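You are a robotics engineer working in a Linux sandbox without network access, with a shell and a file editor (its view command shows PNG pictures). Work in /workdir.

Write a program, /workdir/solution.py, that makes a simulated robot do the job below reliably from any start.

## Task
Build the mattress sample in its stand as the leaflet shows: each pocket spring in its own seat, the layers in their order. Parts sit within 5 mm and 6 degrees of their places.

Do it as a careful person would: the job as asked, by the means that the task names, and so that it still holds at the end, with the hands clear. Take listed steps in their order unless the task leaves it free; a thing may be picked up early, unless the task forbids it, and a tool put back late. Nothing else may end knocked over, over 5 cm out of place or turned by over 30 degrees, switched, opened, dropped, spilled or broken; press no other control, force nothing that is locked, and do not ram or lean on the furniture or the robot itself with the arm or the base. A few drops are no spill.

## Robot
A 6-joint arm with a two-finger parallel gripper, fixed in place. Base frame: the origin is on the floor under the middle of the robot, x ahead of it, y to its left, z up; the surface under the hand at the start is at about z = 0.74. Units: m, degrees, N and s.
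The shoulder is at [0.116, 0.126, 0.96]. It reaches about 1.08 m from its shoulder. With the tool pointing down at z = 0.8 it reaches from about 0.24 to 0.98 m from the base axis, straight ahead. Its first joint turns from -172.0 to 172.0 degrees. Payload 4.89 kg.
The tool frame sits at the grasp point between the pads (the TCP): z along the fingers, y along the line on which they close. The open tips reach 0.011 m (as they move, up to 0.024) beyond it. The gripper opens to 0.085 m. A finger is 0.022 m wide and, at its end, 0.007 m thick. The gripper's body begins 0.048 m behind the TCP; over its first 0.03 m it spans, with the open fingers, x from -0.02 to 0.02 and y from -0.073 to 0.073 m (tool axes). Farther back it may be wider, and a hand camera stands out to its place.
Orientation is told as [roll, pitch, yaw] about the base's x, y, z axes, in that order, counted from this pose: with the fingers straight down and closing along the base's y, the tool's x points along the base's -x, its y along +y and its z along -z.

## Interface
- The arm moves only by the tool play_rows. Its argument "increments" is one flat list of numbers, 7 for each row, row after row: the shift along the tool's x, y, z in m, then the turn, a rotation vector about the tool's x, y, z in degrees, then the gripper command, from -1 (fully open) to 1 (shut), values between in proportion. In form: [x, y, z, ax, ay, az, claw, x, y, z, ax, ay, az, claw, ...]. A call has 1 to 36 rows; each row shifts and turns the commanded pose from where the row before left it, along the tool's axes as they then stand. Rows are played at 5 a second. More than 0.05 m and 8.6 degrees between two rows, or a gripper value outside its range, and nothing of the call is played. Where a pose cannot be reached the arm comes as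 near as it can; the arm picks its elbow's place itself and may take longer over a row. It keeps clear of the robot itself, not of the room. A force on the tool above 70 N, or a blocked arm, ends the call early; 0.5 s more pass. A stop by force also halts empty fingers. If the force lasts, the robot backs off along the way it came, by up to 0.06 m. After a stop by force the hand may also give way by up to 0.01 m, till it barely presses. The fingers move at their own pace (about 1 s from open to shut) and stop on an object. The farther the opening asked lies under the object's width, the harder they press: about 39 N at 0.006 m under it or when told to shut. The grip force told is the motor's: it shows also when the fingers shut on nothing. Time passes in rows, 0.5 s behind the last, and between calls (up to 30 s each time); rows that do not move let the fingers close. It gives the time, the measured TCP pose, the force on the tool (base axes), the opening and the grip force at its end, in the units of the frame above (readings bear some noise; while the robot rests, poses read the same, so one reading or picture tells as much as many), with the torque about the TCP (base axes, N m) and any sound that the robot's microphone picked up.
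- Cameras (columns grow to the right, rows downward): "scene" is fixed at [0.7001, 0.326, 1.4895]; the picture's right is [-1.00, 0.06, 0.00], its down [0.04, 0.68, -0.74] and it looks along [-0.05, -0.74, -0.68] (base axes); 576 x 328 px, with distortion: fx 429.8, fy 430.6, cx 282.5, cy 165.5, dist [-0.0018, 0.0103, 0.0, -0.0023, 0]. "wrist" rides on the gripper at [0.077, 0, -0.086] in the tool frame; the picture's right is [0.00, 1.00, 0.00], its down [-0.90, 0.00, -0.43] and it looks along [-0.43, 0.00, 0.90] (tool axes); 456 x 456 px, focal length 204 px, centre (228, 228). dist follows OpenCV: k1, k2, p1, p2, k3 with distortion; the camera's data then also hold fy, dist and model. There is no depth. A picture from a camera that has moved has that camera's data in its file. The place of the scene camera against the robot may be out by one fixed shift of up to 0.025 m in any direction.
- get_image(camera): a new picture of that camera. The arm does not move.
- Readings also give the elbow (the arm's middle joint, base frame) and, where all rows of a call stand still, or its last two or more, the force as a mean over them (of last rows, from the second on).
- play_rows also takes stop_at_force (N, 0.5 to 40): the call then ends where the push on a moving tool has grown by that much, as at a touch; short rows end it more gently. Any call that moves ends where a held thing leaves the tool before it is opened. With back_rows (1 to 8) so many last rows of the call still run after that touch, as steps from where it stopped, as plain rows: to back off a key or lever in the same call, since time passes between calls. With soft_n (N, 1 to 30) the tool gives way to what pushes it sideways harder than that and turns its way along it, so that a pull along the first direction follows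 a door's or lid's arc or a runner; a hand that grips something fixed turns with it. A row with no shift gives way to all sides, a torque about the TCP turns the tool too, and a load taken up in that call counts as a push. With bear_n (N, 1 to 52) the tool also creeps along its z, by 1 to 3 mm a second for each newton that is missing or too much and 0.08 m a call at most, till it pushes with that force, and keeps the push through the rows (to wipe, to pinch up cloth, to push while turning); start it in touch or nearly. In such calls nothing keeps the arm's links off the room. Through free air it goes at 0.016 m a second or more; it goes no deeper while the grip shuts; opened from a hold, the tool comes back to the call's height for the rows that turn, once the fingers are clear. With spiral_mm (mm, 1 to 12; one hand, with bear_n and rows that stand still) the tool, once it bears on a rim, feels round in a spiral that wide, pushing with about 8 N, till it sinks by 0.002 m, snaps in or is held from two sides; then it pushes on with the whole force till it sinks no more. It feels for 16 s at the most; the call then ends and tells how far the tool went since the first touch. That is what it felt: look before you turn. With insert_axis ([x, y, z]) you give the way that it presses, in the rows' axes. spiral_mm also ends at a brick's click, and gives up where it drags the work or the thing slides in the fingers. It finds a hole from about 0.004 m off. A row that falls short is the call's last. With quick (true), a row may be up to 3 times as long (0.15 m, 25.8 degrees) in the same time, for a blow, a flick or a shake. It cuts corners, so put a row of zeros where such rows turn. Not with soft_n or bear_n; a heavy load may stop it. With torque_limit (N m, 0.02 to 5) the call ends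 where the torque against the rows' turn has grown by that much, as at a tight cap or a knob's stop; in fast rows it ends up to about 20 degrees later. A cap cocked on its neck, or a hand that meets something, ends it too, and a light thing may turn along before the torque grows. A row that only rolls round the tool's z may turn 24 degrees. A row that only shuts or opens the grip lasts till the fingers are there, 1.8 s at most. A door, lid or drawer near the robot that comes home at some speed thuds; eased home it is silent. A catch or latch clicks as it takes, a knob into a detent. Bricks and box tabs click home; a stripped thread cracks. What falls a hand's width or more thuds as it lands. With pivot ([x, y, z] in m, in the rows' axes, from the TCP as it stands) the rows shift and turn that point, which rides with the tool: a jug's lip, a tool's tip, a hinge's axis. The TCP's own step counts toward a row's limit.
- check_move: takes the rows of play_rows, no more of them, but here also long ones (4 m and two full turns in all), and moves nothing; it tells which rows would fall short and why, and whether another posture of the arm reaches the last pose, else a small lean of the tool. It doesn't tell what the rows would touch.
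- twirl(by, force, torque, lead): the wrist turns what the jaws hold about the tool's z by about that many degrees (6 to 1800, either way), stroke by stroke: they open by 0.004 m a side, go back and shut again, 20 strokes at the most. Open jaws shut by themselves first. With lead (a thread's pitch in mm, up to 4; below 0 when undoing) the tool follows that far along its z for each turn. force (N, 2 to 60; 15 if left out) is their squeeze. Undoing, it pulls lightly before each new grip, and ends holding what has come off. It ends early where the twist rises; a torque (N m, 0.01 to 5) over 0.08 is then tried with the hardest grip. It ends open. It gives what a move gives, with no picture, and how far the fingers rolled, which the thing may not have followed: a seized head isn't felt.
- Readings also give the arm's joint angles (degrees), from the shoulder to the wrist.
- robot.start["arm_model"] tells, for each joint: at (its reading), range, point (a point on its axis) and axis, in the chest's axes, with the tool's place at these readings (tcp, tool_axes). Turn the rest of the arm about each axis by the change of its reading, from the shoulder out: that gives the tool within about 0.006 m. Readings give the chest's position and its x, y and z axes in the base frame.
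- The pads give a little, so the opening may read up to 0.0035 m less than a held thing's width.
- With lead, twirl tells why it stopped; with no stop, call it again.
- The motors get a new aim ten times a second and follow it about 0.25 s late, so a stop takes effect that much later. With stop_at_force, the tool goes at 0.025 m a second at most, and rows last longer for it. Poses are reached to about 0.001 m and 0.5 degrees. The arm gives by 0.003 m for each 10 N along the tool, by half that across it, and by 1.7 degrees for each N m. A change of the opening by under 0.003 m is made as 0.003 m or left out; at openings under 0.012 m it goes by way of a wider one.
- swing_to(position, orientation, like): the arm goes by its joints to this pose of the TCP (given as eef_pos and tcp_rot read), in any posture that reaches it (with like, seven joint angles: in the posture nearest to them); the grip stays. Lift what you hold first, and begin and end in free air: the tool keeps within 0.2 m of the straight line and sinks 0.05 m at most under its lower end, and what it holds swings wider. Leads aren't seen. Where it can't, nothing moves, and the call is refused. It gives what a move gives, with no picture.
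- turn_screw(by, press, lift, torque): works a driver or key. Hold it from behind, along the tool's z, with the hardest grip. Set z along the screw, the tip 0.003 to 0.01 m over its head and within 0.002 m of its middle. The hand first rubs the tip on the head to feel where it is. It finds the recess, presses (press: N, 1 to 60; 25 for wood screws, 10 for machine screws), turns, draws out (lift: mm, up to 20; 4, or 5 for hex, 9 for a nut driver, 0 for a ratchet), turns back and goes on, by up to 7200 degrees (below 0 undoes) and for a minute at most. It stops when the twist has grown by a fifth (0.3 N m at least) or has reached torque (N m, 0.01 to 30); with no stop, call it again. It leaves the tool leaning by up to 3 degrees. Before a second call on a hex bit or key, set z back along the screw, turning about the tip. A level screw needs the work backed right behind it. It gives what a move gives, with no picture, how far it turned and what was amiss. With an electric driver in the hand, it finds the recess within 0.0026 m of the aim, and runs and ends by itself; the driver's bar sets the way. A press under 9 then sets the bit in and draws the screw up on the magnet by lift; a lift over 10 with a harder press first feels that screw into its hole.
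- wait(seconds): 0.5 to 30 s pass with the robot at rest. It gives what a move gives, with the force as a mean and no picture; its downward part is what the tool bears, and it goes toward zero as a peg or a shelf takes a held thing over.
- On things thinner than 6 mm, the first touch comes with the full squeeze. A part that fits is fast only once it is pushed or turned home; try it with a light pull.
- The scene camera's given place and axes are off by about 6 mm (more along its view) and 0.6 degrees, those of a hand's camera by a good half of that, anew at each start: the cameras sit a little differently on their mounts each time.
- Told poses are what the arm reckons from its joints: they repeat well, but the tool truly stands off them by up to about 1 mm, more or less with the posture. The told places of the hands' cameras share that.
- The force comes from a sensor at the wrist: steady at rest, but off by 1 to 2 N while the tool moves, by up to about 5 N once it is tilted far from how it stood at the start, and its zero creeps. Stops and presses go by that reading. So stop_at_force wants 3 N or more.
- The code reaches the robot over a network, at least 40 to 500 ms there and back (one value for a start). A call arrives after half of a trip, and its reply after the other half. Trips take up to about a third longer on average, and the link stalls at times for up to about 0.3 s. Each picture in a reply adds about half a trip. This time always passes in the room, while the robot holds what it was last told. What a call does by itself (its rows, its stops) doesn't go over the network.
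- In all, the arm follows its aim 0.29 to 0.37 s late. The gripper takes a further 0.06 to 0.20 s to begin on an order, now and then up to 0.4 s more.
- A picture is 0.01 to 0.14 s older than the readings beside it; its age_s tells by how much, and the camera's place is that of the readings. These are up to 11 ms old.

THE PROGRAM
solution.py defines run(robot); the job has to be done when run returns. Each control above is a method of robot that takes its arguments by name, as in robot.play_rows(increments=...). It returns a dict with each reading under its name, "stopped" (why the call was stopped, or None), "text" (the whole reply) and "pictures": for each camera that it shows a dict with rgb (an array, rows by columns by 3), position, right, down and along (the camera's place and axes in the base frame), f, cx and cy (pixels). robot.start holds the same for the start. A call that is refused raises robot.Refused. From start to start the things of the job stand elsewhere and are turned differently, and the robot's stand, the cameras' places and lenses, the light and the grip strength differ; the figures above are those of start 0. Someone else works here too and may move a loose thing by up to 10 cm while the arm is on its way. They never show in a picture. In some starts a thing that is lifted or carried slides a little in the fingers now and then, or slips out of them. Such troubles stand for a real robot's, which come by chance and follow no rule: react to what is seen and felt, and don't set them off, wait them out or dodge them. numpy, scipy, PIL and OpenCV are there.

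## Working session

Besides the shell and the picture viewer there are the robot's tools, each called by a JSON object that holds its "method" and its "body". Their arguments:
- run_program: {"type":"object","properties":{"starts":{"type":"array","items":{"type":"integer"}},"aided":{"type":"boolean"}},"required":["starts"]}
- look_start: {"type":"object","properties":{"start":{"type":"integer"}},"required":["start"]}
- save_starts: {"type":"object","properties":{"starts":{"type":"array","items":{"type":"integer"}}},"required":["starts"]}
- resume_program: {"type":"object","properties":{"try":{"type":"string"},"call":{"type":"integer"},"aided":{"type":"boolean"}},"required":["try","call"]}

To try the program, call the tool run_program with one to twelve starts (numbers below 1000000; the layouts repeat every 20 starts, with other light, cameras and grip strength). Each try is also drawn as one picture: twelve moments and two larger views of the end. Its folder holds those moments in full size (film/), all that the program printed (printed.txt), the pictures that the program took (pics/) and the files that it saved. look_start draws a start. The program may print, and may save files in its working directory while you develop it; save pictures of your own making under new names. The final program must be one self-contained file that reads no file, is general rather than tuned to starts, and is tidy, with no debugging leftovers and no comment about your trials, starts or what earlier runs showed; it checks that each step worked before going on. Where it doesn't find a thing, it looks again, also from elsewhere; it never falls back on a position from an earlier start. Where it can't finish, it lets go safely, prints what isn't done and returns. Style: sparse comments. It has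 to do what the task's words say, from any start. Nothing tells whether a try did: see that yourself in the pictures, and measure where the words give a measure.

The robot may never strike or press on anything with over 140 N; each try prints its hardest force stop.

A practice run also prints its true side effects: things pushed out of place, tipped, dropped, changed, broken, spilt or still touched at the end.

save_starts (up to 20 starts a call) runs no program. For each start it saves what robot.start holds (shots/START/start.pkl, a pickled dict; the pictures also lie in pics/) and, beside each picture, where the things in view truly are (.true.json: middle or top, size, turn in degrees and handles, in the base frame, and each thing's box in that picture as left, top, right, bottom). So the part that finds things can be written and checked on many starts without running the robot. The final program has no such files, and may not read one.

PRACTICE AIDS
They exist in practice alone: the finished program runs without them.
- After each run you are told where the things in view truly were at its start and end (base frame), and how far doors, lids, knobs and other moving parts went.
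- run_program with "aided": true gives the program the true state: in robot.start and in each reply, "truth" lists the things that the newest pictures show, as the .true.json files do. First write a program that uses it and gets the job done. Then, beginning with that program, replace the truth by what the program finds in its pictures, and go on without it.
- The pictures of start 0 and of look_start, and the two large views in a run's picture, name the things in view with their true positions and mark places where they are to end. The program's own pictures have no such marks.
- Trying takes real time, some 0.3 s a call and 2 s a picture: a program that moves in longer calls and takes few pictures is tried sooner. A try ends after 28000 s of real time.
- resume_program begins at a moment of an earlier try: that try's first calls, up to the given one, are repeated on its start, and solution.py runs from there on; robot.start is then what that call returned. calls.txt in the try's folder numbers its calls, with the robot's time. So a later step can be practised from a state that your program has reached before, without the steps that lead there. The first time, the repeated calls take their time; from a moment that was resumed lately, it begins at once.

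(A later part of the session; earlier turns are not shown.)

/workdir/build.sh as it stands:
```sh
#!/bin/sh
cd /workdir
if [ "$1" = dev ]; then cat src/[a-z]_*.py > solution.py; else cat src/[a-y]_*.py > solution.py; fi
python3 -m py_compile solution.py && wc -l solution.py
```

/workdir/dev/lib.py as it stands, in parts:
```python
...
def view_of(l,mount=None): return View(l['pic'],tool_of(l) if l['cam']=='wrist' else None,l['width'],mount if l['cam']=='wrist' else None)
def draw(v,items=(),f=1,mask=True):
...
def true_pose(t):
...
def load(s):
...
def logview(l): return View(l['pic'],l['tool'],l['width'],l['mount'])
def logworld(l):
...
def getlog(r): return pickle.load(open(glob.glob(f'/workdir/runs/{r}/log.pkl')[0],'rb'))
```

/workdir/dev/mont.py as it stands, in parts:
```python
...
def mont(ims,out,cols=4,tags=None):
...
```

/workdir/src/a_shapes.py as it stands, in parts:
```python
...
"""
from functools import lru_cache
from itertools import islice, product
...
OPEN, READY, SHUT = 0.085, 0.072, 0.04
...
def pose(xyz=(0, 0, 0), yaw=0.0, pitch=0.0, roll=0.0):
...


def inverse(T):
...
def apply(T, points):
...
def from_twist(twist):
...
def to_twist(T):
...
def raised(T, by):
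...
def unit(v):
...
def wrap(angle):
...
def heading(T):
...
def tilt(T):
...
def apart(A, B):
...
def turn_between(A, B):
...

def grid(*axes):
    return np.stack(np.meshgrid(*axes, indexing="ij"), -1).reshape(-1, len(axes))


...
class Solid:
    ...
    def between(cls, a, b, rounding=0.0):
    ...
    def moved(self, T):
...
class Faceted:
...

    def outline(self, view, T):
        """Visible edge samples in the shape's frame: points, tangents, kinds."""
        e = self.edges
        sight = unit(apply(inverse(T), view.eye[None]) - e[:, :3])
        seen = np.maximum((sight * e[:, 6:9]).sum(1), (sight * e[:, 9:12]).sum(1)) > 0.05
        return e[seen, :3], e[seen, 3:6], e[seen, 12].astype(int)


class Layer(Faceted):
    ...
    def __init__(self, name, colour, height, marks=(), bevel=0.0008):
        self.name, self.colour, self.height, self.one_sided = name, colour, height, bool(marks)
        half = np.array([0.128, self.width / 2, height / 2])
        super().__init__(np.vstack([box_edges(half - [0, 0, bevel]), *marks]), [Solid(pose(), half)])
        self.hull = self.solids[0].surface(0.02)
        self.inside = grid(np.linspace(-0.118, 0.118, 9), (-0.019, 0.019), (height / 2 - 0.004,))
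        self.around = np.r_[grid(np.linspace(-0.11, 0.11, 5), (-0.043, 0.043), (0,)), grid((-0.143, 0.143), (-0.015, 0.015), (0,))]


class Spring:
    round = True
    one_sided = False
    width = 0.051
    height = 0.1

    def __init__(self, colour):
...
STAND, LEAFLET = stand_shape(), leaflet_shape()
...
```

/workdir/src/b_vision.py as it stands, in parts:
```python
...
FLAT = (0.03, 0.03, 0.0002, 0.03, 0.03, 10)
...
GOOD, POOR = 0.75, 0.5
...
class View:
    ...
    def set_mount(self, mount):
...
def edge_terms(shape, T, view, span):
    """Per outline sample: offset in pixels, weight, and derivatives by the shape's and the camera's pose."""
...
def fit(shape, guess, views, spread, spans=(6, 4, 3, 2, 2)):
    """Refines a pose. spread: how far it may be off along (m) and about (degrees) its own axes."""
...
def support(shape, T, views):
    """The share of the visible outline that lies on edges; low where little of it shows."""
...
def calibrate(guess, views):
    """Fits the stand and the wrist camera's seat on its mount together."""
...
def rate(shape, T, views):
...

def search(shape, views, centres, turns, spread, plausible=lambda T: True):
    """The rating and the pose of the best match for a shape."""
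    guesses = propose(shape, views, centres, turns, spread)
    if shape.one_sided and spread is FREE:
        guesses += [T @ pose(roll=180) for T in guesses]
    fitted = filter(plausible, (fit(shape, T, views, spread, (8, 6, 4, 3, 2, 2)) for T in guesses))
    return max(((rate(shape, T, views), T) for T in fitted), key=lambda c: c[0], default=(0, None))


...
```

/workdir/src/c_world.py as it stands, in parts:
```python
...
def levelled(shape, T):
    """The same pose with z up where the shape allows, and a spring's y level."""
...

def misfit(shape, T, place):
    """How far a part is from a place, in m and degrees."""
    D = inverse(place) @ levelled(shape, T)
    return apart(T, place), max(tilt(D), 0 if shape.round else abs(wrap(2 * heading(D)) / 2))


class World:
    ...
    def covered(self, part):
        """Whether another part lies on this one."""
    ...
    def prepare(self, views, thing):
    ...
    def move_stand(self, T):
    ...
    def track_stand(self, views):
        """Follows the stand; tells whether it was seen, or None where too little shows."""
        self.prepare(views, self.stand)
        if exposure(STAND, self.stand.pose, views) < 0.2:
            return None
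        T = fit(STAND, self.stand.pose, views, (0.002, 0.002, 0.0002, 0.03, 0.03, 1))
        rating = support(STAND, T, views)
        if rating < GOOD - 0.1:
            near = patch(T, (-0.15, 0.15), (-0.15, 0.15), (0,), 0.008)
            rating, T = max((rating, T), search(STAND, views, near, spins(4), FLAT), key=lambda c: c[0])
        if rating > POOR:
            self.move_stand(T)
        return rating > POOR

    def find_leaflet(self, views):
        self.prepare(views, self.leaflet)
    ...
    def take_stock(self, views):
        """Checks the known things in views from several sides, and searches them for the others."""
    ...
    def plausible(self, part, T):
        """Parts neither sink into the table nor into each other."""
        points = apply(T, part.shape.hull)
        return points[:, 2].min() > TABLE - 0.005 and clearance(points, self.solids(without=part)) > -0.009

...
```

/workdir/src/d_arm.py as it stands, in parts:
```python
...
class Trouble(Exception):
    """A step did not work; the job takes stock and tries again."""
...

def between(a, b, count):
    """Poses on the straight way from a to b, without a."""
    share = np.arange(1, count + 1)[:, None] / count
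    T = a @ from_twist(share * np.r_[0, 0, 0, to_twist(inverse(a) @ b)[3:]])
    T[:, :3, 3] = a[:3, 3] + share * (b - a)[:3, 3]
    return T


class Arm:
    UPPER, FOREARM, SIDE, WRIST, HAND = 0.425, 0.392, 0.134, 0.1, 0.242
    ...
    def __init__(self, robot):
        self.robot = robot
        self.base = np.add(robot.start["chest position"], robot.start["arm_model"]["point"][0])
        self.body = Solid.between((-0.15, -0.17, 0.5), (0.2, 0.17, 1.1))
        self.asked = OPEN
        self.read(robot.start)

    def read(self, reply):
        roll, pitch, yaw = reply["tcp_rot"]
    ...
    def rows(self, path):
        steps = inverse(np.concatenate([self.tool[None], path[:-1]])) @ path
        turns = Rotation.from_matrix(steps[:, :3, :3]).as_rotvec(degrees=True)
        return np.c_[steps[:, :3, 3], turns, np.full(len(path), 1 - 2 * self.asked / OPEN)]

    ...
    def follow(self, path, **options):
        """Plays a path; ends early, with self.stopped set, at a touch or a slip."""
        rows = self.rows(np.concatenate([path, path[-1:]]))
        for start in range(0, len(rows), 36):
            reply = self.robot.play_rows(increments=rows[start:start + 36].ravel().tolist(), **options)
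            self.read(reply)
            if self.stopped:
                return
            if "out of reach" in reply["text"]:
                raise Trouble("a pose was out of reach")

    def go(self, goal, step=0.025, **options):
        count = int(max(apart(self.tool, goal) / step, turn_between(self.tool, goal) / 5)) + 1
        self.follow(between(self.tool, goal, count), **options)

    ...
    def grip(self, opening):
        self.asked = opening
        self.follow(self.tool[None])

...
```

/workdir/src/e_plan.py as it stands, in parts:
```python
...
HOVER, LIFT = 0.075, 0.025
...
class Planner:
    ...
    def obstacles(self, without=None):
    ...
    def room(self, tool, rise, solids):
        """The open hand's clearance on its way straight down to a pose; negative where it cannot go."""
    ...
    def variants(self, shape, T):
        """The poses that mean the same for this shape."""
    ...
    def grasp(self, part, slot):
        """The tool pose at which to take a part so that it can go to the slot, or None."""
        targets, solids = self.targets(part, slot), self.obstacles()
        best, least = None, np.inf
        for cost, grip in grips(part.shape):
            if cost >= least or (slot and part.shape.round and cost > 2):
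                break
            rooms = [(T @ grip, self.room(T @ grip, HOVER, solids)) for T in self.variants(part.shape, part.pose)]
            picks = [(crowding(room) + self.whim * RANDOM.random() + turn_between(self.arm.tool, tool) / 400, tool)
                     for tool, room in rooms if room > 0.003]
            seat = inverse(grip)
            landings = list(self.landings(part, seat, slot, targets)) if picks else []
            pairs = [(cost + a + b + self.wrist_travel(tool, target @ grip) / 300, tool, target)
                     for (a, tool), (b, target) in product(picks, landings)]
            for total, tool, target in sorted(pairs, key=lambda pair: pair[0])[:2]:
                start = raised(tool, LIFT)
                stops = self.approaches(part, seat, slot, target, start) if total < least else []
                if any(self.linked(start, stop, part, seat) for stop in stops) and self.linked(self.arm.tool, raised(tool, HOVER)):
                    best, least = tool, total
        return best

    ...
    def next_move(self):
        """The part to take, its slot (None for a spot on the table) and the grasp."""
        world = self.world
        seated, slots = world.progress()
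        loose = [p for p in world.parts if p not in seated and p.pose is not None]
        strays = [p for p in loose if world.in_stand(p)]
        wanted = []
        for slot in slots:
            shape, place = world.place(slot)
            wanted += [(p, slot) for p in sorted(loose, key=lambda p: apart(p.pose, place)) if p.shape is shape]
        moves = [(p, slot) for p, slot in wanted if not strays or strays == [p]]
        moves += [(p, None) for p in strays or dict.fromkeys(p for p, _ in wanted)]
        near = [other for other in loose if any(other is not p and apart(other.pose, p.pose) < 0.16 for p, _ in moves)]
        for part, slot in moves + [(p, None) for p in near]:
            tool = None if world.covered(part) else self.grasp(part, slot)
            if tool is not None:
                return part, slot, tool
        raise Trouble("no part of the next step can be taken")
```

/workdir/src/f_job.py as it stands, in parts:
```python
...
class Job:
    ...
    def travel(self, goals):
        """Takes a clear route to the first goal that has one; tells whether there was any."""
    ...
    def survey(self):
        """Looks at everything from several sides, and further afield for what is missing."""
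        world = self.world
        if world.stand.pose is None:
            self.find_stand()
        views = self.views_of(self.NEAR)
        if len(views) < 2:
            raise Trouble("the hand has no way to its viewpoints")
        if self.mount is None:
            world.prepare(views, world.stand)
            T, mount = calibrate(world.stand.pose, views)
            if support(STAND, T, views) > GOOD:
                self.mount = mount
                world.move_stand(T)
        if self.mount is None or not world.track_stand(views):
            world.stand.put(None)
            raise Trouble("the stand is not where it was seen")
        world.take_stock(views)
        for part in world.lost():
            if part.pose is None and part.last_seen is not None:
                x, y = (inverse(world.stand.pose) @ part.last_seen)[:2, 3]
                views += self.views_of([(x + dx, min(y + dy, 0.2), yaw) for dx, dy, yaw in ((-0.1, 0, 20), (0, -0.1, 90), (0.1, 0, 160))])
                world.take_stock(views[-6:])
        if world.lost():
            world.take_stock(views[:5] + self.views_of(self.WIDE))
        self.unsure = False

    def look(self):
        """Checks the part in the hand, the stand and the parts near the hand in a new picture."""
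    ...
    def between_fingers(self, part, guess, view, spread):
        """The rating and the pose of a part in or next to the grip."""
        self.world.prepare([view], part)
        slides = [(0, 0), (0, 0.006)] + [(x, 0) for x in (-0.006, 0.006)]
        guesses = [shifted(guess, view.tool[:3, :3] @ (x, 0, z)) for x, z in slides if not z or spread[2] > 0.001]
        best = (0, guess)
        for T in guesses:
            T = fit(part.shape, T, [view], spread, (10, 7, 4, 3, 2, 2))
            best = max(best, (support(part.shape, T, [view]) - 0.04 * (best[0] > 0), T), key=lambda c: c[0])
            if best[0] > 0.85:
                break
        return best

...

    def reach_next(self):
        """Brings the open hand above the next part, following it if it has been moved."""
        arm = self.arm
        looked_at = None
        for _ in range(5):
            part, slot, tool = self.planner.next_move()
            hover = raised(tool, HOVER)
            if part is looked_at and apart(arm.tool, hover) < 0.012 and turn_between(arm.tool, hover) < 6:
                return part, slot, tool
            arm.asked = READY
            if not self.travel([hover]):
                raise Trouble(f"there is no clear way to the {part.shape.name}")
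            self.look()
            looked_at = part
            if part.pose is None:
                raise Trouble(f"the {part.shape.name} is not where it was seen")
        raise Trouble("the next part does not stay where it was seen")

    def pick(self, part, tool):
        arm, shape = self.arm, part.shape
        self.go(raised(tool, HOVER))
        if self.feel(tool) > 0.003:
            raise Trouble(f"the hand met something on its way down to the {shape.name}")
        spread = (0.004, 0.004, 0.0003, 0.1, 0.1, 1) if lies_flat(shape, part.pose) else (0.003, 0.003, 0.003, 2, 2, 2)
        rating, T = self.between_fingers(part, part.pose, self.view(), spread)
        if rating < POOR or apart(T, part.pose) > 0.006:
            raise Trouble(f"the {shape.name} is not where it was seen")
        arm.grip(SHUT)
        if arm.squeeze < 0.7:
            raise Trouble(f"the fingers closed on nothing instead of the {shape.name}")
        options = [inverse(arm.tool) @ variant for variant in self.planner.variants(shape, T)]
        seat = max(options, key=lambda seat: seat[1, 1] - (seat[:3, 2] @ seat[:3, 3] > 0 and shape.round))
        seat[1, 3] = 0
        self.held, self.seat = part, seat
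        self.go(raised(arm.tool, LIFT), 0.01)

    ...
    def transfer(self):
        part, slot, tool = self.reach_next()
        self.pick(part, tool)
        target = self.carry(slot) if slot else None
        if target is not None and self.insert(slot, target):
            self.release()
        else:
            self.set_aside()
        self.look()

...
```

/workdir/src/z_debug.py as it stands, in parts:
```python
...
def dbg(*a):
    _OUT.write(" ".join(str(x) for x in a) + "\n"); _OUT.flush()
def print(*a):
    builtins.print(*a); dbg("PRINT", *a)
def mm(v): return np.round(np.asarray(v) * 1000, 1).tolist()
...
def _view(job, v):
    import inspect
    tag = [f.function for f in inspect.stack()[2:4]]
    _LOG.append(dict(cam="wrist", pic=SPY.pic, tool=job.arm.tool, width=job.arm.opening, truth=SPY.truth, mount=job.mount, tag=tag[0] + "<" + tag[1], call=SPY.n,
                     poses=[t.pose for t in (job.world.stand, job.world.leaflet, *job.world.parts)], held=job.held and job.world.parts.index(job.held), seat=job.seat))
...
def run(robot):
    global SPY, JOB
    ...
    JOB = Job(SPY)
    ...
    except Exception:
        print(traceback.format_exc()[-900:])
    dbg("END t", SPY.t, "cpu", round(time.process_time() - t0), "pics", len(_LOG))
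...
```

View /workdir/pics/w.png

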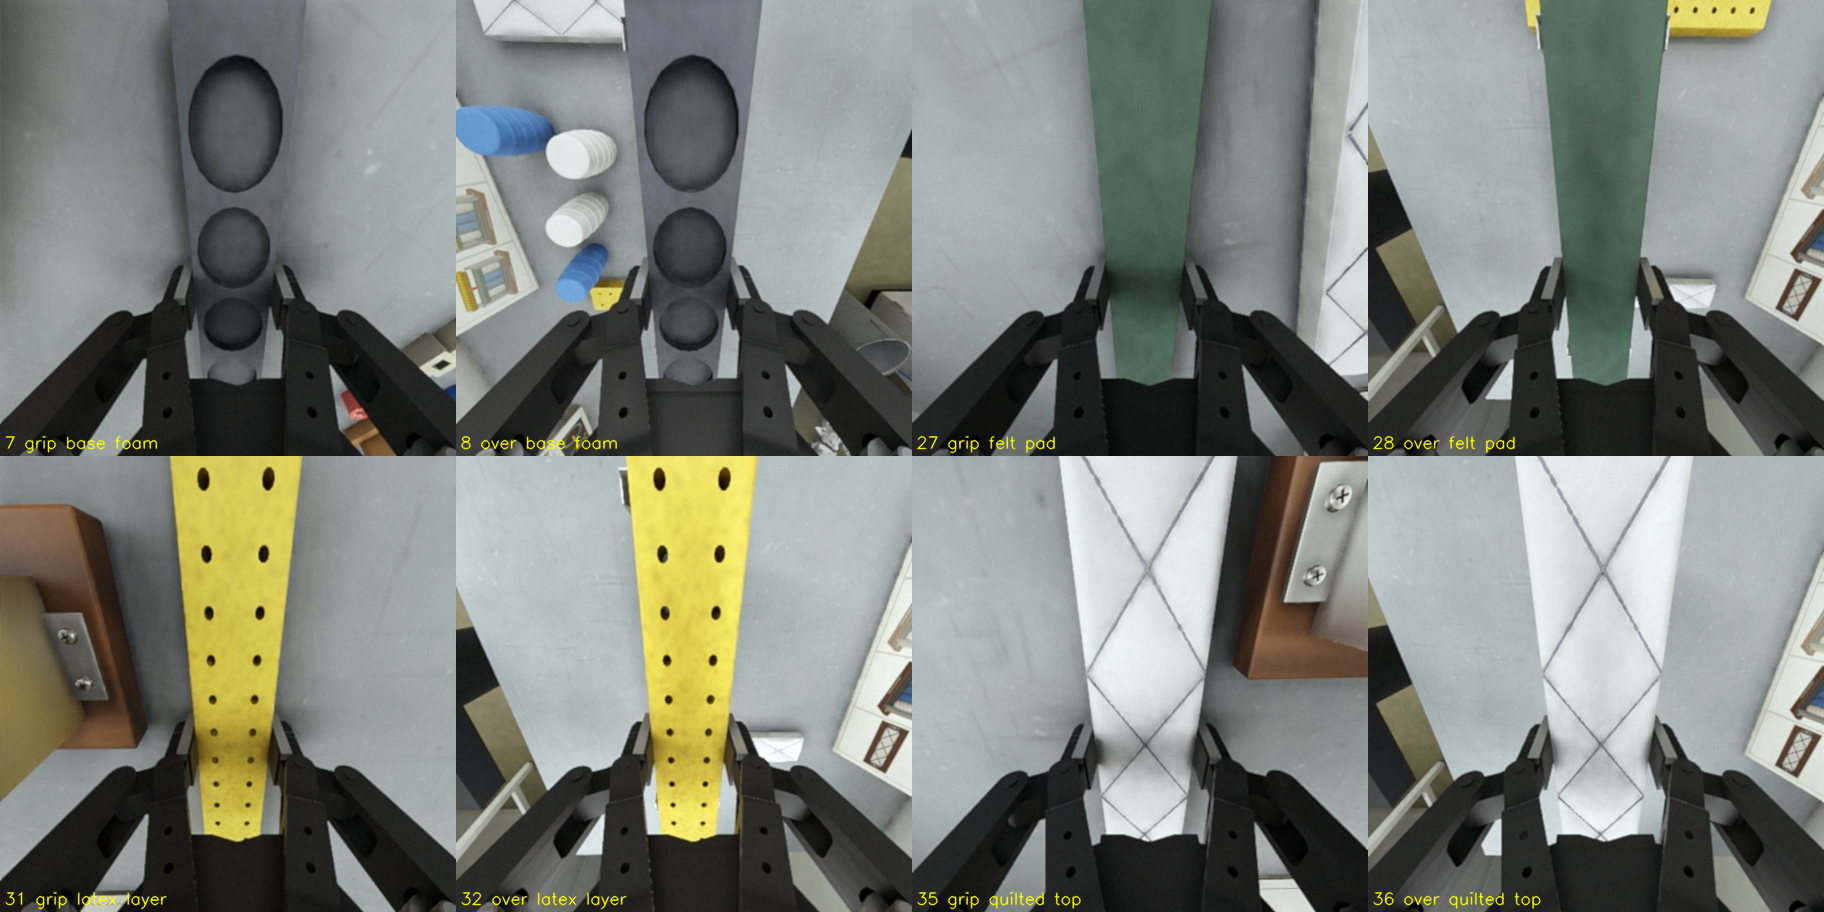

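```bash
cd /workdir && cat > dev/t_sq.py <<'EOF'
from dev.lib import *
import copy
def squeezed(sh,w):
    s=copy.copy(sh); s.edges=sh.edges.copy(); k=w/sh.width
    s.edges[:,1]*=k; s.edges[:,4]*=k; s.edges[:,3:6]=unit(s.edges[:,3:6]); return s
for st in (2,3,4,7,17):
    L,S,T,M,V=load(st)
    for i,l in enumerate(L):
        if l['tag'][:4] not in ('grip','over') or 'spring' in l['tag']: continue
        sh=[s for s in SH if s.name==l['tag'][5:]][0]
        ts=[t for t in l['truth'][:8] if t['name']==sh.name]
        if not ts: continue
        t=ts[0]; v=view_of(l,M); P=true_pose(t)
        res=[]
        for w in np.arange(.036,.058,.0005):
            q=squeezed(sh,w); F=fit(q,P,[v],(.0005,.001,.0001,.1,.1,.5),(4,3,2))
            d=edge_terms(q,F,v,2)
            res.append((support(q,F,[v]),w))
        r=max(res)
        print(st,l['tag'],'opening',l['width'],'drawn',round(r[1],4),'supp',round(r[0],2),'seat',((inverse(v.tool)@P)[:3,3]*1000).round(1),t.get('tilt'),t['size'])
EOF
python3 -m dev.t_sq
```

```text
2 grip base foam opening 0.042 drawn 0.0425 supp 0.81 seat [ 0.1  0.4 12.6] 0 [0.256, 0.056, 0.024]
2 over base foam opening 0.042 drawn 0.0425 supp 0.96 seat [ 0.8  0.2 13. ] 0 [0.256, 0.056, 0.024]
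2 grip felt pad opening 0.0432 drawn 0.043 supp 0.88 seat [ 0.3 -0.3 15.5] 0 [0.256, 0.056, 0.016]
2 grip felt pad opening 0.044 drawn 0.0435 supp 0.9 seat [-0.9 -0.3 16.6] 0 [0.256, 0.056, 0.016]
2 over felt pad opening 0.0436 drawn 0.043 supp 0.91 seat [-0.7 -0.6 17.1] 0 [0.256, 0.056, 0.016]
2 grip latex layer opening 0.0412 drawn 0.0405 supp 0.98 seat [-0.3 -0.2 12.6] 0 [0.256, 0.056, 0.024]
2 over latex layer opening 0.0408 drawn 0.04 supp 0.95 seat [-0.6 -0.1 12.1] 0 [0.256, 0.056, 0.024]
2 grip quilted top opening 0.056 drawn 0.0555 supp 0.91 seat [ 1.3 -0.5 10.9] 0 [0.256, 0.056, 0.026]
2 over quilted top opening 0.056 drawn 0.0555 supp 0.86 seat [ 1.2  0.2 10.6] 0 [0.256, 0.056, 0.026]
3 grip base foam opening 0.0432 drawn 0.0435 supp 0.86 seat [ 0.4  0.  12.1] 0 [0.256, 0.056, 0.024]
3 over base foam opening 0.0428 drawn 0.043 supp 0.96 seat [-0.4 -0.4 12.5] 0 [0.256, 0.056, 0.024]
3 grip felt pad opening 0.0444 drawn 0.044 supp 0.92 seat [-0.4  0.4 17.2] 0 [0.256, 0.056, 0.016]
3 over felt pad opening 0.0439 drawn 0.0435 supp 0.93 seat [-0.7 -0.1 17.3] 0 [0.256, 0.056, 0.016]
3 grip latex layer opening 0.0424 drawn 0.0415 supp 0.93 seat [-0.8  0.8 11.9] 0 [0.256, 0.056, 0.024]
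3 over latex layer opening 0.042 drawn 0.0415 supp 0.96 seat [-1.3 -1.  12.6] 0 [0.256, 0.056, 0.024]
3 grip quilted top opening 0.0559 drawn 0.0555 supp 0.87 seat [-0.5  0.9 15.5] 0 [0.256, 0.056, 0.026]
3 over quilted top opening 0.0559 drawn 0.0555 supp 0.88 seat [-0.6  0.3 20. ] 0 [0.256, 0.056, 0.026]
4 grip base foam opening 0.0445 drawn 0.043 supp 0.89 seat [-1.3 -0.7 11.8] 0 [0.256, 0.056, 0.024]
4 over base foam opening 0.0428 drawn 0.043 supp 0.87 seat [-0.7 -0.6 11.9] 0 [0.256, 0.056, 0.024]
4 grip felt pad opening 0.0432 drawn 0.0435 supp 0.89 seat [ 0.3 -0.6 16. ] 0 [0.256, 0.056, 0.016]
4 over felt pad opening 0.044 drawn 0.0435 supp 0.87 seat [ 1.1  0.9 16.1] 0 [0.256, 0.056, 0.016]
4 grip latex layer opening 0.0455 drawn 0.0405 supp 0.94 seat [ 1.2 -0.7 11.4] 0 [0.256, 0.056, 0.024]
4 over latex layer opening 0.0408 drawn 0.0405 supp 0.97 seat [ 1.   0.2 11.5] 1 [0.256, 0.056, 0.024]
4 grip quilted top opening 0.056 drawn 0.0555 supp 0.91 seat [ 1.1 -0.4 10.4] 0 [0.256, 0.056, 0.026]
4 over quilted top opening 0.056 drawn 0.0555 supp 0.84 seat [ 1.7  0.8 10.4] 0 [0.256, 0.056, 0.026]
7 grip base foam opening 0.0432 drawn 0.0435 supp 0.89 seat [ 0.6 -0.7 12.6] 0 [0.256, 0.056, 0.024]
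7 over base foam opening 0.0432 drawn 0.043 supp 0.9 seat [ 0.1 -0.2 12.5] 0 [0.256, 0.056, 0.024]
7 grip felt pad opening 0.044 drawn 0.044 supp 0.87 seat [-0.5 -0.8 18. ] 0 [0.256, 0.056, 0.016]
7 over felt pad opening 0.044 drawn 0.0435 supp 0.9 seat [-0.7 -0.2 18. ] 0 [0.256, 0.056, 0.016]
7 grip latex layer opening 0.0432 drawn 0.043 supp 0.96 seat [-1.9 -0.8 13.7] 0 [0.256, 0.056, 0.024]
7 over latex layer opening 0.0432 drawn 0.043 supp 0.94 seat [-0.8 -0.2 14.2] 0 [0.256, 0.056, 0.024]
7 grip quilted top opening 0.0559 drawn 0.0555 supp 0.91 seat [-0.5 -0.6 11.4] 0 [0.256, 0.056, 0.026]
7 over quilted top opening 0.0559 drawn 0.0555 supp 0.8 seat [-1.5  0.3 10.8] 0 [0.256, 0.056, 0.026]
17 grip base foam opening 0.0432 drawn 0.0435 supp 0.92 seat [-0.5  1.  13.5] 0 [0.256, 0.056, 0.024]
17 over base foam opening 0.0432 drawn 0.043 supp 0.95 seat [ 0.4  0.6 13.6] 0 [0.256, 0.056, 0.024]
17 grip felt pad opening 0.044 drawn 0.044 supp 0.9 seat [-1.1 -0.4 16.3] 0 [0.256, 0.056, 0.016]
17 over felt pad opening 0.044 drawn 0.0435 supp 0.89 seat [ 0.1 -0.5 16.1] 0 [0.256, 0.056, 0.016]
17 grip latex layer opening 0.0432 drawn 0.043 supp 0.96 seat [ 0.6  1.2 12. ] 0 [0.256, 0.056, 0.024]
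17 over latex layer opening 0.0432 drawn 0.043 supp 0.95 seat [ 0.7  0.  12.3] 0 [0.256, 0.056, 0.024]
17 grip quilted top opening 0.0559 drawn 0.0555 supp 0.9 seat [ 1.  -0.  11.8] 0 [0.256, 0.056, 0.026]
17 over quilted top opening 0.0559 drawn 0.055 supp 0.85 seat [ 2.   0.2 11.3] 0 [0.256, 0.056, 0.026]
```

```bash
cd /workdir && cat > dev/t_cal.py <<'EOF'
from dev.lib import *
L=getlog('007_start4')
for a in (1,7):
    W=logworld(L[a]); print('stand guess',W.stand.pose[:3,3]*1000,heading(W.stand.pose))
    V=[logview(l) for l in L[a:a+5]]
    for v in V: v.set_mount(np.eye(4))
    W.prepare(V,W.stand)
    T,M=calibrate(W.stand.pose,V)
    print(T[:3,3]*1000,heading(T),M[:3,3]*1000,np.degrees(to_twist(M)[3:]),support(STAND,T,V),[round(support(STAND,T,[v]),2) for v in V])
    if a==1: ims=[draw(v,[(STAND,T)],1) for v in V]
print([t for t in L[1]['truth'] if 'stand' in t['name']])
mont(ims,'pics/w.png',3)
EOF
python3 -m dev.t_cal
```

```text
stand guess [573.74  76.45 739.92] -89.8940826260862
[570.38  82.07 739.91] -89.85518353462167 [-0.32  1.37 -4.93] [ 0.07 -0.27 -0.26] 0.5150534061065487 [np.float64(0.5), np.float64(0.54), np.float64(0.41), np.float64(0.59), np.float64(0.49)]
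stand guess [573.65 101.5  739.96] -89.88974480773108
[570.59  99.5  739.96] -90.03901231402462 [-2.55 -3.66 -2.27] [-0.2   0.01  0.15] 0.7966567671702943 [np.float64(0.75), np.float64(0.72), np.float64(0.81), np.float64(0.81), np.float64(0.87)]
[{'name': 'sample stand', 'centre': [0.57, 0.1, 0.831], 'size': [0.31, 0.11, 0.182], 'yaw': -90.0, 'tilt': 0, 'foot_top_z': [0.74, 0.922]}]
```

View /workdir/pics/w.png

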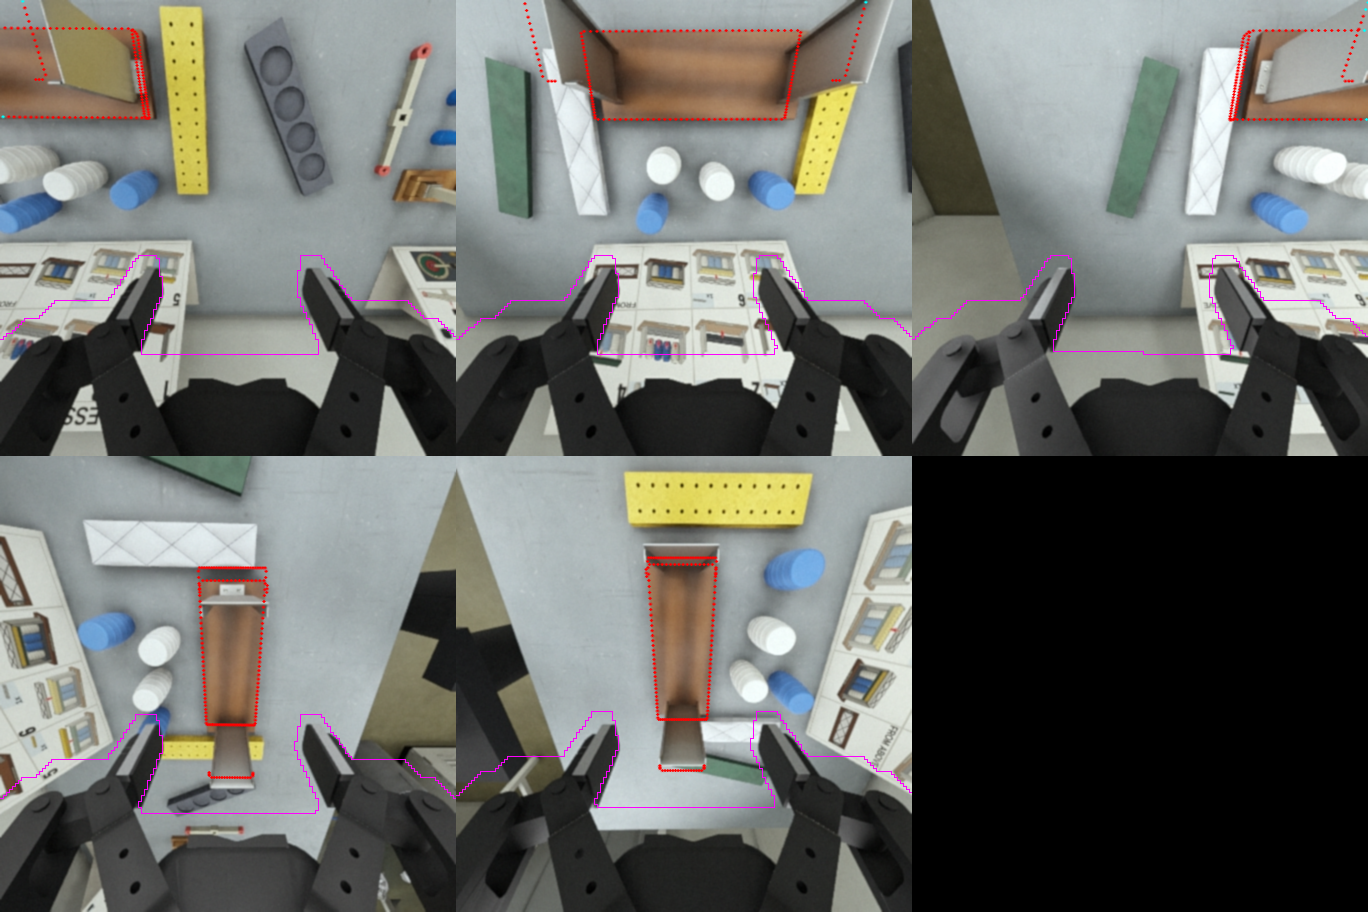

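```bash
cd /workdir && python3 - <<'EOF'
import re
def sub(f,a,b,n=1):
    s=open(f).read(); assert s.count(a)>=1,(f,a); open(f,'w').write(s.replace(a,b) if n==0 else s.replace(a,b,n))
A,B,C,D,E,F,Z=['src/'+x for x in('a_shapes.py','b_vision.py','c_world.py','d_arm.py','e_plan.py','f_job.py','z_debug.py')]
sub(A,'from functools','from copy import copy\nfrom functools')
sub(A,'''grid((-0.143, 0.143), (-0.015, 0.015), (0,))]
''','''grid((-0.143, 0.143), (-0.015, 0.015), (0,))]

    def squeezed(self, opening):
        """Soft layers narrow to the fingers' opening."""
        shape = copy(self)
        shape.edges = self.edges.copy()
        shape.edges[:, [1, 4]] *= min(opening / self.width, 1)
        return shape
''')
sub(A,'''    def outline(self, view, T):
        """The silhouette''','''    def squeezed(self, opening):
        return self

    def outline(self, view, T):
        """The silhouette''')
sub(B,'''    fitted = filter(plausible, (fit(shape, T, views, spread, (8, 6, 4, 3, 2, 2)) for T in guesses))
    return max(((rate(shape, T, views), T) for T in fitted), key=lambda c: c[0], default=(0, None))
''','''    best = best_fit(shape, guesses, views, spread, plausible)
    if best[0] > 0.3 and not shape.round:
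        return max(best, best_fit(shape, slid(best[1]), views, spread, plausible), key=lambda c: c[0])
    return best
''')
sub(B,'''def search(''','''def best_fit(shape, guesses, views, spread, plausible=lambda T: True):
    fitted = filter(plausible, (fit(shape, T, views, spread, (8, 6, 4, 3, 2, 2)) for T in guesses))
    return max(((rate(shape, T, views), T) for T in fitted), key=lambda c: c[0], default=(0, None))


def slid(T):
    """Guesses along a long shape's length, where its outline tells least."""
    return [T @ pose((x, 0, 0)) for x in np.arange(-3, 4) * 0.01]


def search(''')
sub(C,'''def misfit(shape, T, place):
    """How far a part is from a place, in m and degrees."""
    D = inverse(place) @ levelled(shape, T)
    return apart(T, place), max(tilt(D), 0 if shape.round else abs(wrap(2 * heading(D)) / 2))
''','''def aligned(shape, T, like):
    """The pose that means the same for the shape and is turned most like another."""
    if not shape.one_sided and T[:3, 2] @ like[:3, 2] < 0:
        T = T @ pose(roll=180)
    yaw = heading(inverse(T) @ like)
    return T @ pose(yaw=yaw if shape.round else 180 * round(yaw / 180))


def misfit(shape, T, place):
    """How far a part is from a place, in m and degrees."""
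    return apart(T, place), turn_between(aligned(shape, T, place), place)
''')
sub(C,'''        points = apply(T, part.shape.hull)
        return points''','''        points = apply(T, np.r_[part.shape.hull, 0.1 * part.shape.hull[::5]])
        return points''')
sub(C,'''        if rating > POOR:
            self.move_stand(T)
        return rating > POOR
''','''        if rating > POOR:
            steady = len(views) == 1 and apart(T, self.stand.pose) < 0.002 and turn_between(T, self.stand.pose) < 0.5
            self.move_stand(between(self.stand.pose, T, 2)[0] if steady else T)
        return rating > POOR
''')
bt='''def between(a, b, count):
    """Poses on the straight way from a to b, without a."""
    share = np.arange(1, count + 1)[:, None] / count
    T = a @ from_twist(share * np.r_[0, 0, 0, to_twist(inverse(a) @ b)[3:]])
    T[:, :3, 3] = a[:3, 3] + share * (b - a)[:3, 3]
    return T


'''
sub(D,bt,''); sub(A,'def grid(',bt+'def grid(')
sub(D,'''        self.read(robot.start)
''','''        self.read(robot.start)
        self.aim = self.tool
''')
sub(D,'np.concatenate([self.tool[None], path[:-1]])','np.concatenate([self.aim[None], path[:-1]])')
sub(D,'''            self.read(reply)
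            if self.stopped:''','''            self.read(reply)
            self.aim = self.tool.copy()
            if turn_between(path[-1], self.tool) < 0.6:
                # The reading lags small turns, so rows count mostly from the commanded orientation.
                self.aim[:3, :3] = between(path[-1], self.tool, 4)[0, :3, :3]
            if self.stopped:''')
sub(D,'self.follow(between(self.tool, goal, count), **options)','self.follow(between(self.aim, goal, count), **options)')
sub(D,'self.follow(self.tool[None])','self.follow(self.aim[None])')
sub(E,'"""The tool pose at which to take a part so that it can go to the slot, or None."""','"""The tool\'s pose and its grip for taking a part so that it can go to the slot, or None."""')
sub(E,'best, least = tool, total','best, least = (tool, grip), total')
sub(E,'''            tool = None if world.covered(part) else self.grasp(part, slot)
            if tool is not None:
                return part, slot, tool''','''            grasp = None if world.covered(part) else self.grasp(part, slot)
            if grasp:
                return part, slot, *grasp''')
sub(F,'''            T, mount = calibrate(world.stand.pose, views)
            if support(STAND, T, views) > GOOD:''','''            T, mount = calibrate(best_fit(STAND, slid(world.stand.pose), views, FLAT)[1], views)
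            if support(STAND, T, views) > GOOD - 0.1:''')
sub(F,'''        best = (0, guess)
        for T in guesses:
            T = fit(part.shape, T, [view], spread, (10, 7, 4, 3, 2, 2))
            best = max(best, (support(part.shape, T, [view])''','''        shape, best = part.shape.squeezed(self.arm.opening), (0, guess)
        for T in guesses:
            T = fit(shape, T, [view], spread, (10, 7, 4, 3, 2, 2))
            best = max(best, (support(shape, T, [view])''')
s=open(F).read()
i=s.index('    def reach_next');j=s.index('    def pick')
s=s[:i]+'''    def reach_next(self):
        """Brings the open hand above the next part, following it if it has been moved."""
        for _ in range(4):
            part, slot, planned, grip = self.planner.next_move()
            self.arm.asked = READY
            if not self.travel([raised(planned, HOVER)]):
                raise Trouble(f"there is no clear way to the {part.shape.name}")
            self.look()
            if part.pose is None:
                raise Trouble(f"the {part.shape.name} is not where it was seen")
            tool = aligned(part.shape, part.pose, planned @ inverse(grip)) @ grip
            if apart(tool, planned) < 0.01 and turn_between(tool, planned) < 6:
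                if self.planner.room(tool, HOVER, self.planner.obstacles()) > 0.0015:
                    return part, slot, tool, grip
        raise Trouble("the next part does not stay where it was seen")

'''+s[j:]
open(F,'w').write(s)
sub(F,'def pick(self, part, tool):','def pick(self, part, tool, grip):')
sub(F,'''        options = [inverse(arm.tool) @ variant for variant in self.planner.variants(shape, T)]
        seat = max(options, key=lambda seat: seat[1, 1] - (seat[:3, 2] @ seat[:3, 3] > 0 and shape.round))
''','''        seat = aligned(shape, inverse(arm.tool) @ T, inverse(grip))
''')
sub(F,'''        part, slot, tool = self.reach_next()
        self.pick(part, tool)''','''        part, slot, tool, grip = self.reach_next()
        self.pick(part, tool, grip)''')
sub(Z,'''def print(*a):
    builtins.print(*a); dbg("PRINT", *a)''','''_TROUBLES = [0]
def print(*a):
    builtins.print(*a); dbg("PRINT", *a)
    if str(a[0]).startswith("Taking"):
        _TROUBLES[0] += 1
        if _TROUBLES[0] > LIMIT: raise RuntimeError("too many troubles")
LIMIT = 4''')
sub(Z,'print(traceback.format_exc()[-900:])','dbg(traceback.format_exc()); builtins.print(traceback.format_exc()[-200:])')
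sub(Z,'[f.function for f in inspect.stack()[2:4]]','[sys._getframe(k).f_code.co_name for k in (2, 3)]')
sub(Z,'    import inspect\n','    import sys\n')
EOF
./build.sh dev && cat > dev/t_cal.py <<'EOF'
from dev.lib import *
L=getlog('007_start4')
for a in (1,7):
    W=logworld(L[a]); print('stand guess',W.stand.pose[:3,3]*1000,heading(W.stand.pose))
    V=[logview(l) for l in L[a:a+5]]
    for v in V: v.set_mount(np.eye(4))
    W.prepare(V,W.stand)
    r,G=best_fit(STAND,slid(W.stand.pose),V,FLAT);print(r,G[:3,3])
    T,M=calibrate(G,V)
    print(T[:3,3]*1000,heading(T),M[:3,3]*1000,np.degrees(to_twist(M)[3:]),support(STAND,T,V))
    W.move_stand(T);W.take_stock(V)
    for p in W.parts: print(p.shape.name,None if p.pose is None else p.pose[:3,3]*1000)
EOF
python3 -m dev.t_cal
```

```text
1414 solution.py
stand guess [573.74  76.45 739.92] -89.8940826260862
0.5840919134047381 [0.57 0.1  0.74]
[570.38  98.96 739.7 ] -89.96848815847144 [-2.44 -3.94 -2.22] [-0.22 -0.01  0.09] 0.801870277311719
base foam [627.11 482.1  751.26]
white spring [689.8   42.08 790.28]
blue spring [730.5  218.46 790.41]
blue spring [772.39  18.21 790.34]
white spring [715.2  125.75 790.19]
felt pad [ 671.47 -231.42  747.74]
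latex layer [620.72 308.8  751.58]
quilted top [ 662.67 -104.75  752.54]
stand guess [573.65 101.5  739.96] -89.88974480773108
0.5850191591850324 [0.57 0.1  0.74]
[570.6   99.46 739.8 ] -90.03417265698224 [-2.55 -3.71 -2.13] [-0.19  0.01  0.15] 0.797717629689915
base foam [627.41 482.11 751.59]
white spring [715.25 125.7  790.1 ]
blue spring [772.37  18.23 790.13]
blue spring [730.66 218.39 790.1 ]
white spring [689.77  42.24 790.56]
felt pad [ 671.28 -231.32  747.45]
latex layer [620.86 308.78 751.7 ]
quilted top [ 662.38 -104.53  752.63]
```

{"method": "run_program", "body": {"starts": [4,17,2,3], "aided": true}}

```text
start 4: the program ran to its end; ended at 602 s after 275 calls; force stops 0; side effects: none; picture: runs/009_start4/film.png
truly, at the start (base frame, m): base foam middle [0.627, 0.483, 0.752], turned -151.0 degrees; pocket spring middle [0.715, 0.126, 0.79], turned -9.0 degrees; pocket spring middle [0.731, 0.219, 0.79], turned 7.0 degrees; pocket spring middle [0.772, 0.019, 0.79], turned -81.0 degrees; pocket spring middle [0.69, 0.043, 0.79], turned -35.0 degrees; felt pad middle [0.672, -0.23, 0.748], turned 163.0 degrees; latex layer middle [0.621, 0.31, 0.752], turned 0.0 degrees; quilted top middle [0.663, -0.104, 0.753], turned -1.0 degrees; sample stand middle [0.57, 0.1, 0.831], turned -90.0 degrees
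truly, at the end (base frame, m): base foam middle [0.571, 0.1, 0.774], turned 90.0 degrees; pocket spring middle [0.573, 0.181, 0.83], turned -10.0 degrees; pocket spring middle [0.57, 0.127, 0.83], turned 7.0 degrees; pocket spring middle [0.571, 0.073, 0.83], turned -111.0 degrees; pocket spring middle [0.57, 0.017, 0.83], turned -35.0 degrees; felt pad middle [0.572, 0.099, 0.888], turned 90.0 degrees; latex layer middle [0.676, 0.301, 0.752], turned -1.0 degrees; quilted top middle [0.663, -0.104, 0.753], turned -1.0 degrees; sample stand middle [0.57, 0.1, 0.831], turned -90.0 degrees; leaflet middle [0.959, 0.088, 0.873], turned -89.0 degrees
Taking stock again: the base foam is not in the fingers as it was taken.
Putting it down as it is: the base foam is not in the fingers as it was taken.
Taking stock again: the felt pad slipped out of the fingers.
Taking stock again: the felt pad is not where it was seen.
Taking stock again: the latex layer is not where it was seen.
Taking stock again: the felt pad slipped out of the fingers.
tion.py", line 1358, in print
    if _TROUBLES[0] > LIMIT: raise RuntimeError("too many troubles")
                             ^^^^^^^^^^^^^^^^^^^^^^^^^^^^^^^^^^^^^^^
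RuntimeError: too many troubles

start 17: the program ran to its end; ended at 915 s after 451 calls; force stops 0; side effects: none; picture: runs/009_start17/film.png
truly, at the start (base frame, m): base foam middle [0.63, 0.409, 0.752], turned 157.0 degrees; pocket spring middle [0.693, -0.03, 0.79], turned -109.0 degrees; pocket spring middle [0.753, 0.129, 0.79], turned 66.0 degrees; pocket spring middle [0.739, -0.111, 0.79], turned -168.0 degrees; pocket spring middle [0.803, 0.013, 0.79], turned 150.0 degrees; felt pad middle [0.593, -0.358, 0.748], turned 27.0 degrees; latex layer middle [0.64, 0.217, 0.752], turned 0.0 degrees; quilted top middle [0.613, -0.225, 0.753], turned -2.0 degrees; sample stand middle [0.57, 0.0, 0.831], turned -90.0 degrees
truly, at the end (base frame, m): base foam middle [0.57, -0.001, 0.774], turned 90.0 degrees; pocket spring middle [0.57, 0.081, 0.83], turned -107.0 degrees; pocket spring middle [0.57, 0.026, 0.83], turned 131.0 degrees; pocket spring middle [0.569, -0.027, 0.83], turned -21.0 degrees; pocket spring middle [0.572, -0.082, 0.83], turned 126.0 degrees; felt pad middle [0.569, 0.0, 0.888], turned 90.0 degrees; latex layer middle [0.57, 0.001, 0.908], turned -90.0 degrees; quilted top middle [0.57, 0.001, 0.933], turned 90.0 degrees; sample stand middle [0.57, 0.0, 0.831], turned -90.0 degrees
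The white spring stopped 6 mm and 0 degrees off its place; lifting it again.
The felt pad stopped 22 mm and 6 degrees off its place; lifting it again.
The felt pad stopped 15 mm and 9 degrees off its place; lifting it again.
The felt pad stopped 17 mm and 5 degrees off its place; lifting it again.
The sample is built.

start 2: the program ran to its end; ended at 613 s after 315 calls; force stops 0; side effects: none; picture: runs/009_start2/film.png
truly, at the start (base frame, m): base foam middle [0.778, -0.239, 0.752], turned -49.0 degrees; pocket spring middle [0.638, -0.5, 0.79], turned 91.0 degrees; pocket spring middle [0.72, -0.459, 0.79], turned -167.0 degrees; pocket spring middle [0.569, -0.659, 0.79], turned -118.0 degrees; pocket spring middle [0.672, -0.603, 0.79], turned -73.0 degrees; felt pad middle [0.235, -0.653, 0.748], turned -59.0 degrees; latex layer middle [0.74, -0.35, 0.752], turned -41.0 degrees; quilted top middle [0.349, -0.603, 0.753], turned -47.0 degrees; sample stand middle [0.509, -0.438, 0.831], turned -135.0 degrees
truly, at the end (base frame, m): base foam middle [0.509, -0.437, 0.774], turned -135.0 degrees; pocket spring middle [0.568, -0.379, 0.83], turned 90.0 degrees; pocket spring middle [0.529, -0.417, 0.83], turned -167.0 degrees; pocket spring middle [0.492, -0.455, 0.83], turned -118.0 degrees; pocket spring middle [0.452, -0.494, 0.83], turned -72.0 degrees; felt pad middle [0.51, -0.438, 0.888], turned 45.0 degrees; latex layer middle [0.74, -0.35, 0.752], turned -41.0 degrees; quilted top middle [0.349, -0.603, 0.753], turned -47.0 degrees; sample stand middle [0.509, -0.438, 0.831], turned -135.0 degrees; leaflet middle [0.829, -0.66, 0.873], turned -133.0 degrees
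Taking stock again: the fingers closed on nothing instead of the base foam.
The base foam stopped 16 mm and 4 degrees off its place; lifting it again.
Taking stock again: the base foam is not in the fingers as it was taken.
Taking stock again: the fingers closed on nothing instead of the base foam.
Taking stock again: the base foam is not in the fingers as it was taken.
Putting it down as it is: the base foam is not in the fingers as it was taken.
The felt pad stopped 10 mm and 0 degrees off its place; lifting it again.
The felt pad stopped 9 mm and 1 degrees off its place; lifting it again.
Taking stock again: the felt pad is not where it was seen.
tion.py", line 1358, in print
    if _TROUBLES[0] > LIMIT: raise RuntimeError("too many troubles")
                             ^^^^^^^^^^^^^^^^^^^^^^^^^^^^^^^^^^^^^^^
RuntimeError: too many troubles

start 3: the program ran to its end; ended at 528 s after 253 calls; force stops 0; side effects: none; picture: runs/009_start3/film.png
truly, at the start (base frame, m): base foam middle [0.77, -0.167, 0.752], turned 95.0 degrees; pocket spring middle [0.638, -0.398, 0.79], turned -40.0 degrees; pocket spring middle [0.741, -0.461, 0.79], turned -170.0 degrees; pocket spring middle [0.549, -0.635, 0.79], turned -129.0 degrees; pocket spring middle [0.556, -0.527, 0.79], turned 78.0 degrees; felt pad middle [0.211, -0.654, 0.748], turned 97.0 degrees; latex layer middle [0.625, -0.242, 0.752], turned -46.0 degrees; quilted top middle [0.361, -0.573, 0.753], turned -44.0 degrees; sample stand middle [0.474, -0.403, 0.831], turned -135.0 degrees
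truly, at the end (base frame, m): base foam middle [0.436, -0.446, 0.774], turned 44.0 degrees; pocket spring middle [0.405, -0.264, 0.79], turned -33.0 degrees; pocket spring middle [0.26, -0.407, 0.79], turned 179.0 degrees; pocket spring middle [0.334, -0.336, 0.79], turned -83.0 degrees; pocket spring middle [0.556, -0.527, 0.79], turned 78.0 degrees; felt pad middle [0.211, -0.654, 0.748], turned 97.0 degrees; latex layer middle [0.625, -0.242, 0.752], turned -46.0 degrees; quilted top middle [0.332, -0.6, 0.753], turned -46.0 degrees; sample stand middle [0.436, -0.445, 0.831], turned -136.0 degrees
Taking stock again: the blue spring is not in the fingers as it was taken.
Taking stock again: the blue spring slipped out of the fingers.
Taking stock again: the white spring slipped out of the fingers.
Taking stock again: no part of the next step can be taken.
Taking stock again: no part of the next step can be taken.
tion.py", line 1358, in print
    if _TROUBLES[0] > LIMIT: raise RuntimeError("too many troubles")
                             ^^^^^^^^^^^^^^^^^^^^^^^^^^^^^^^^^^^^^^^
RuntimeError: too many troubles
```

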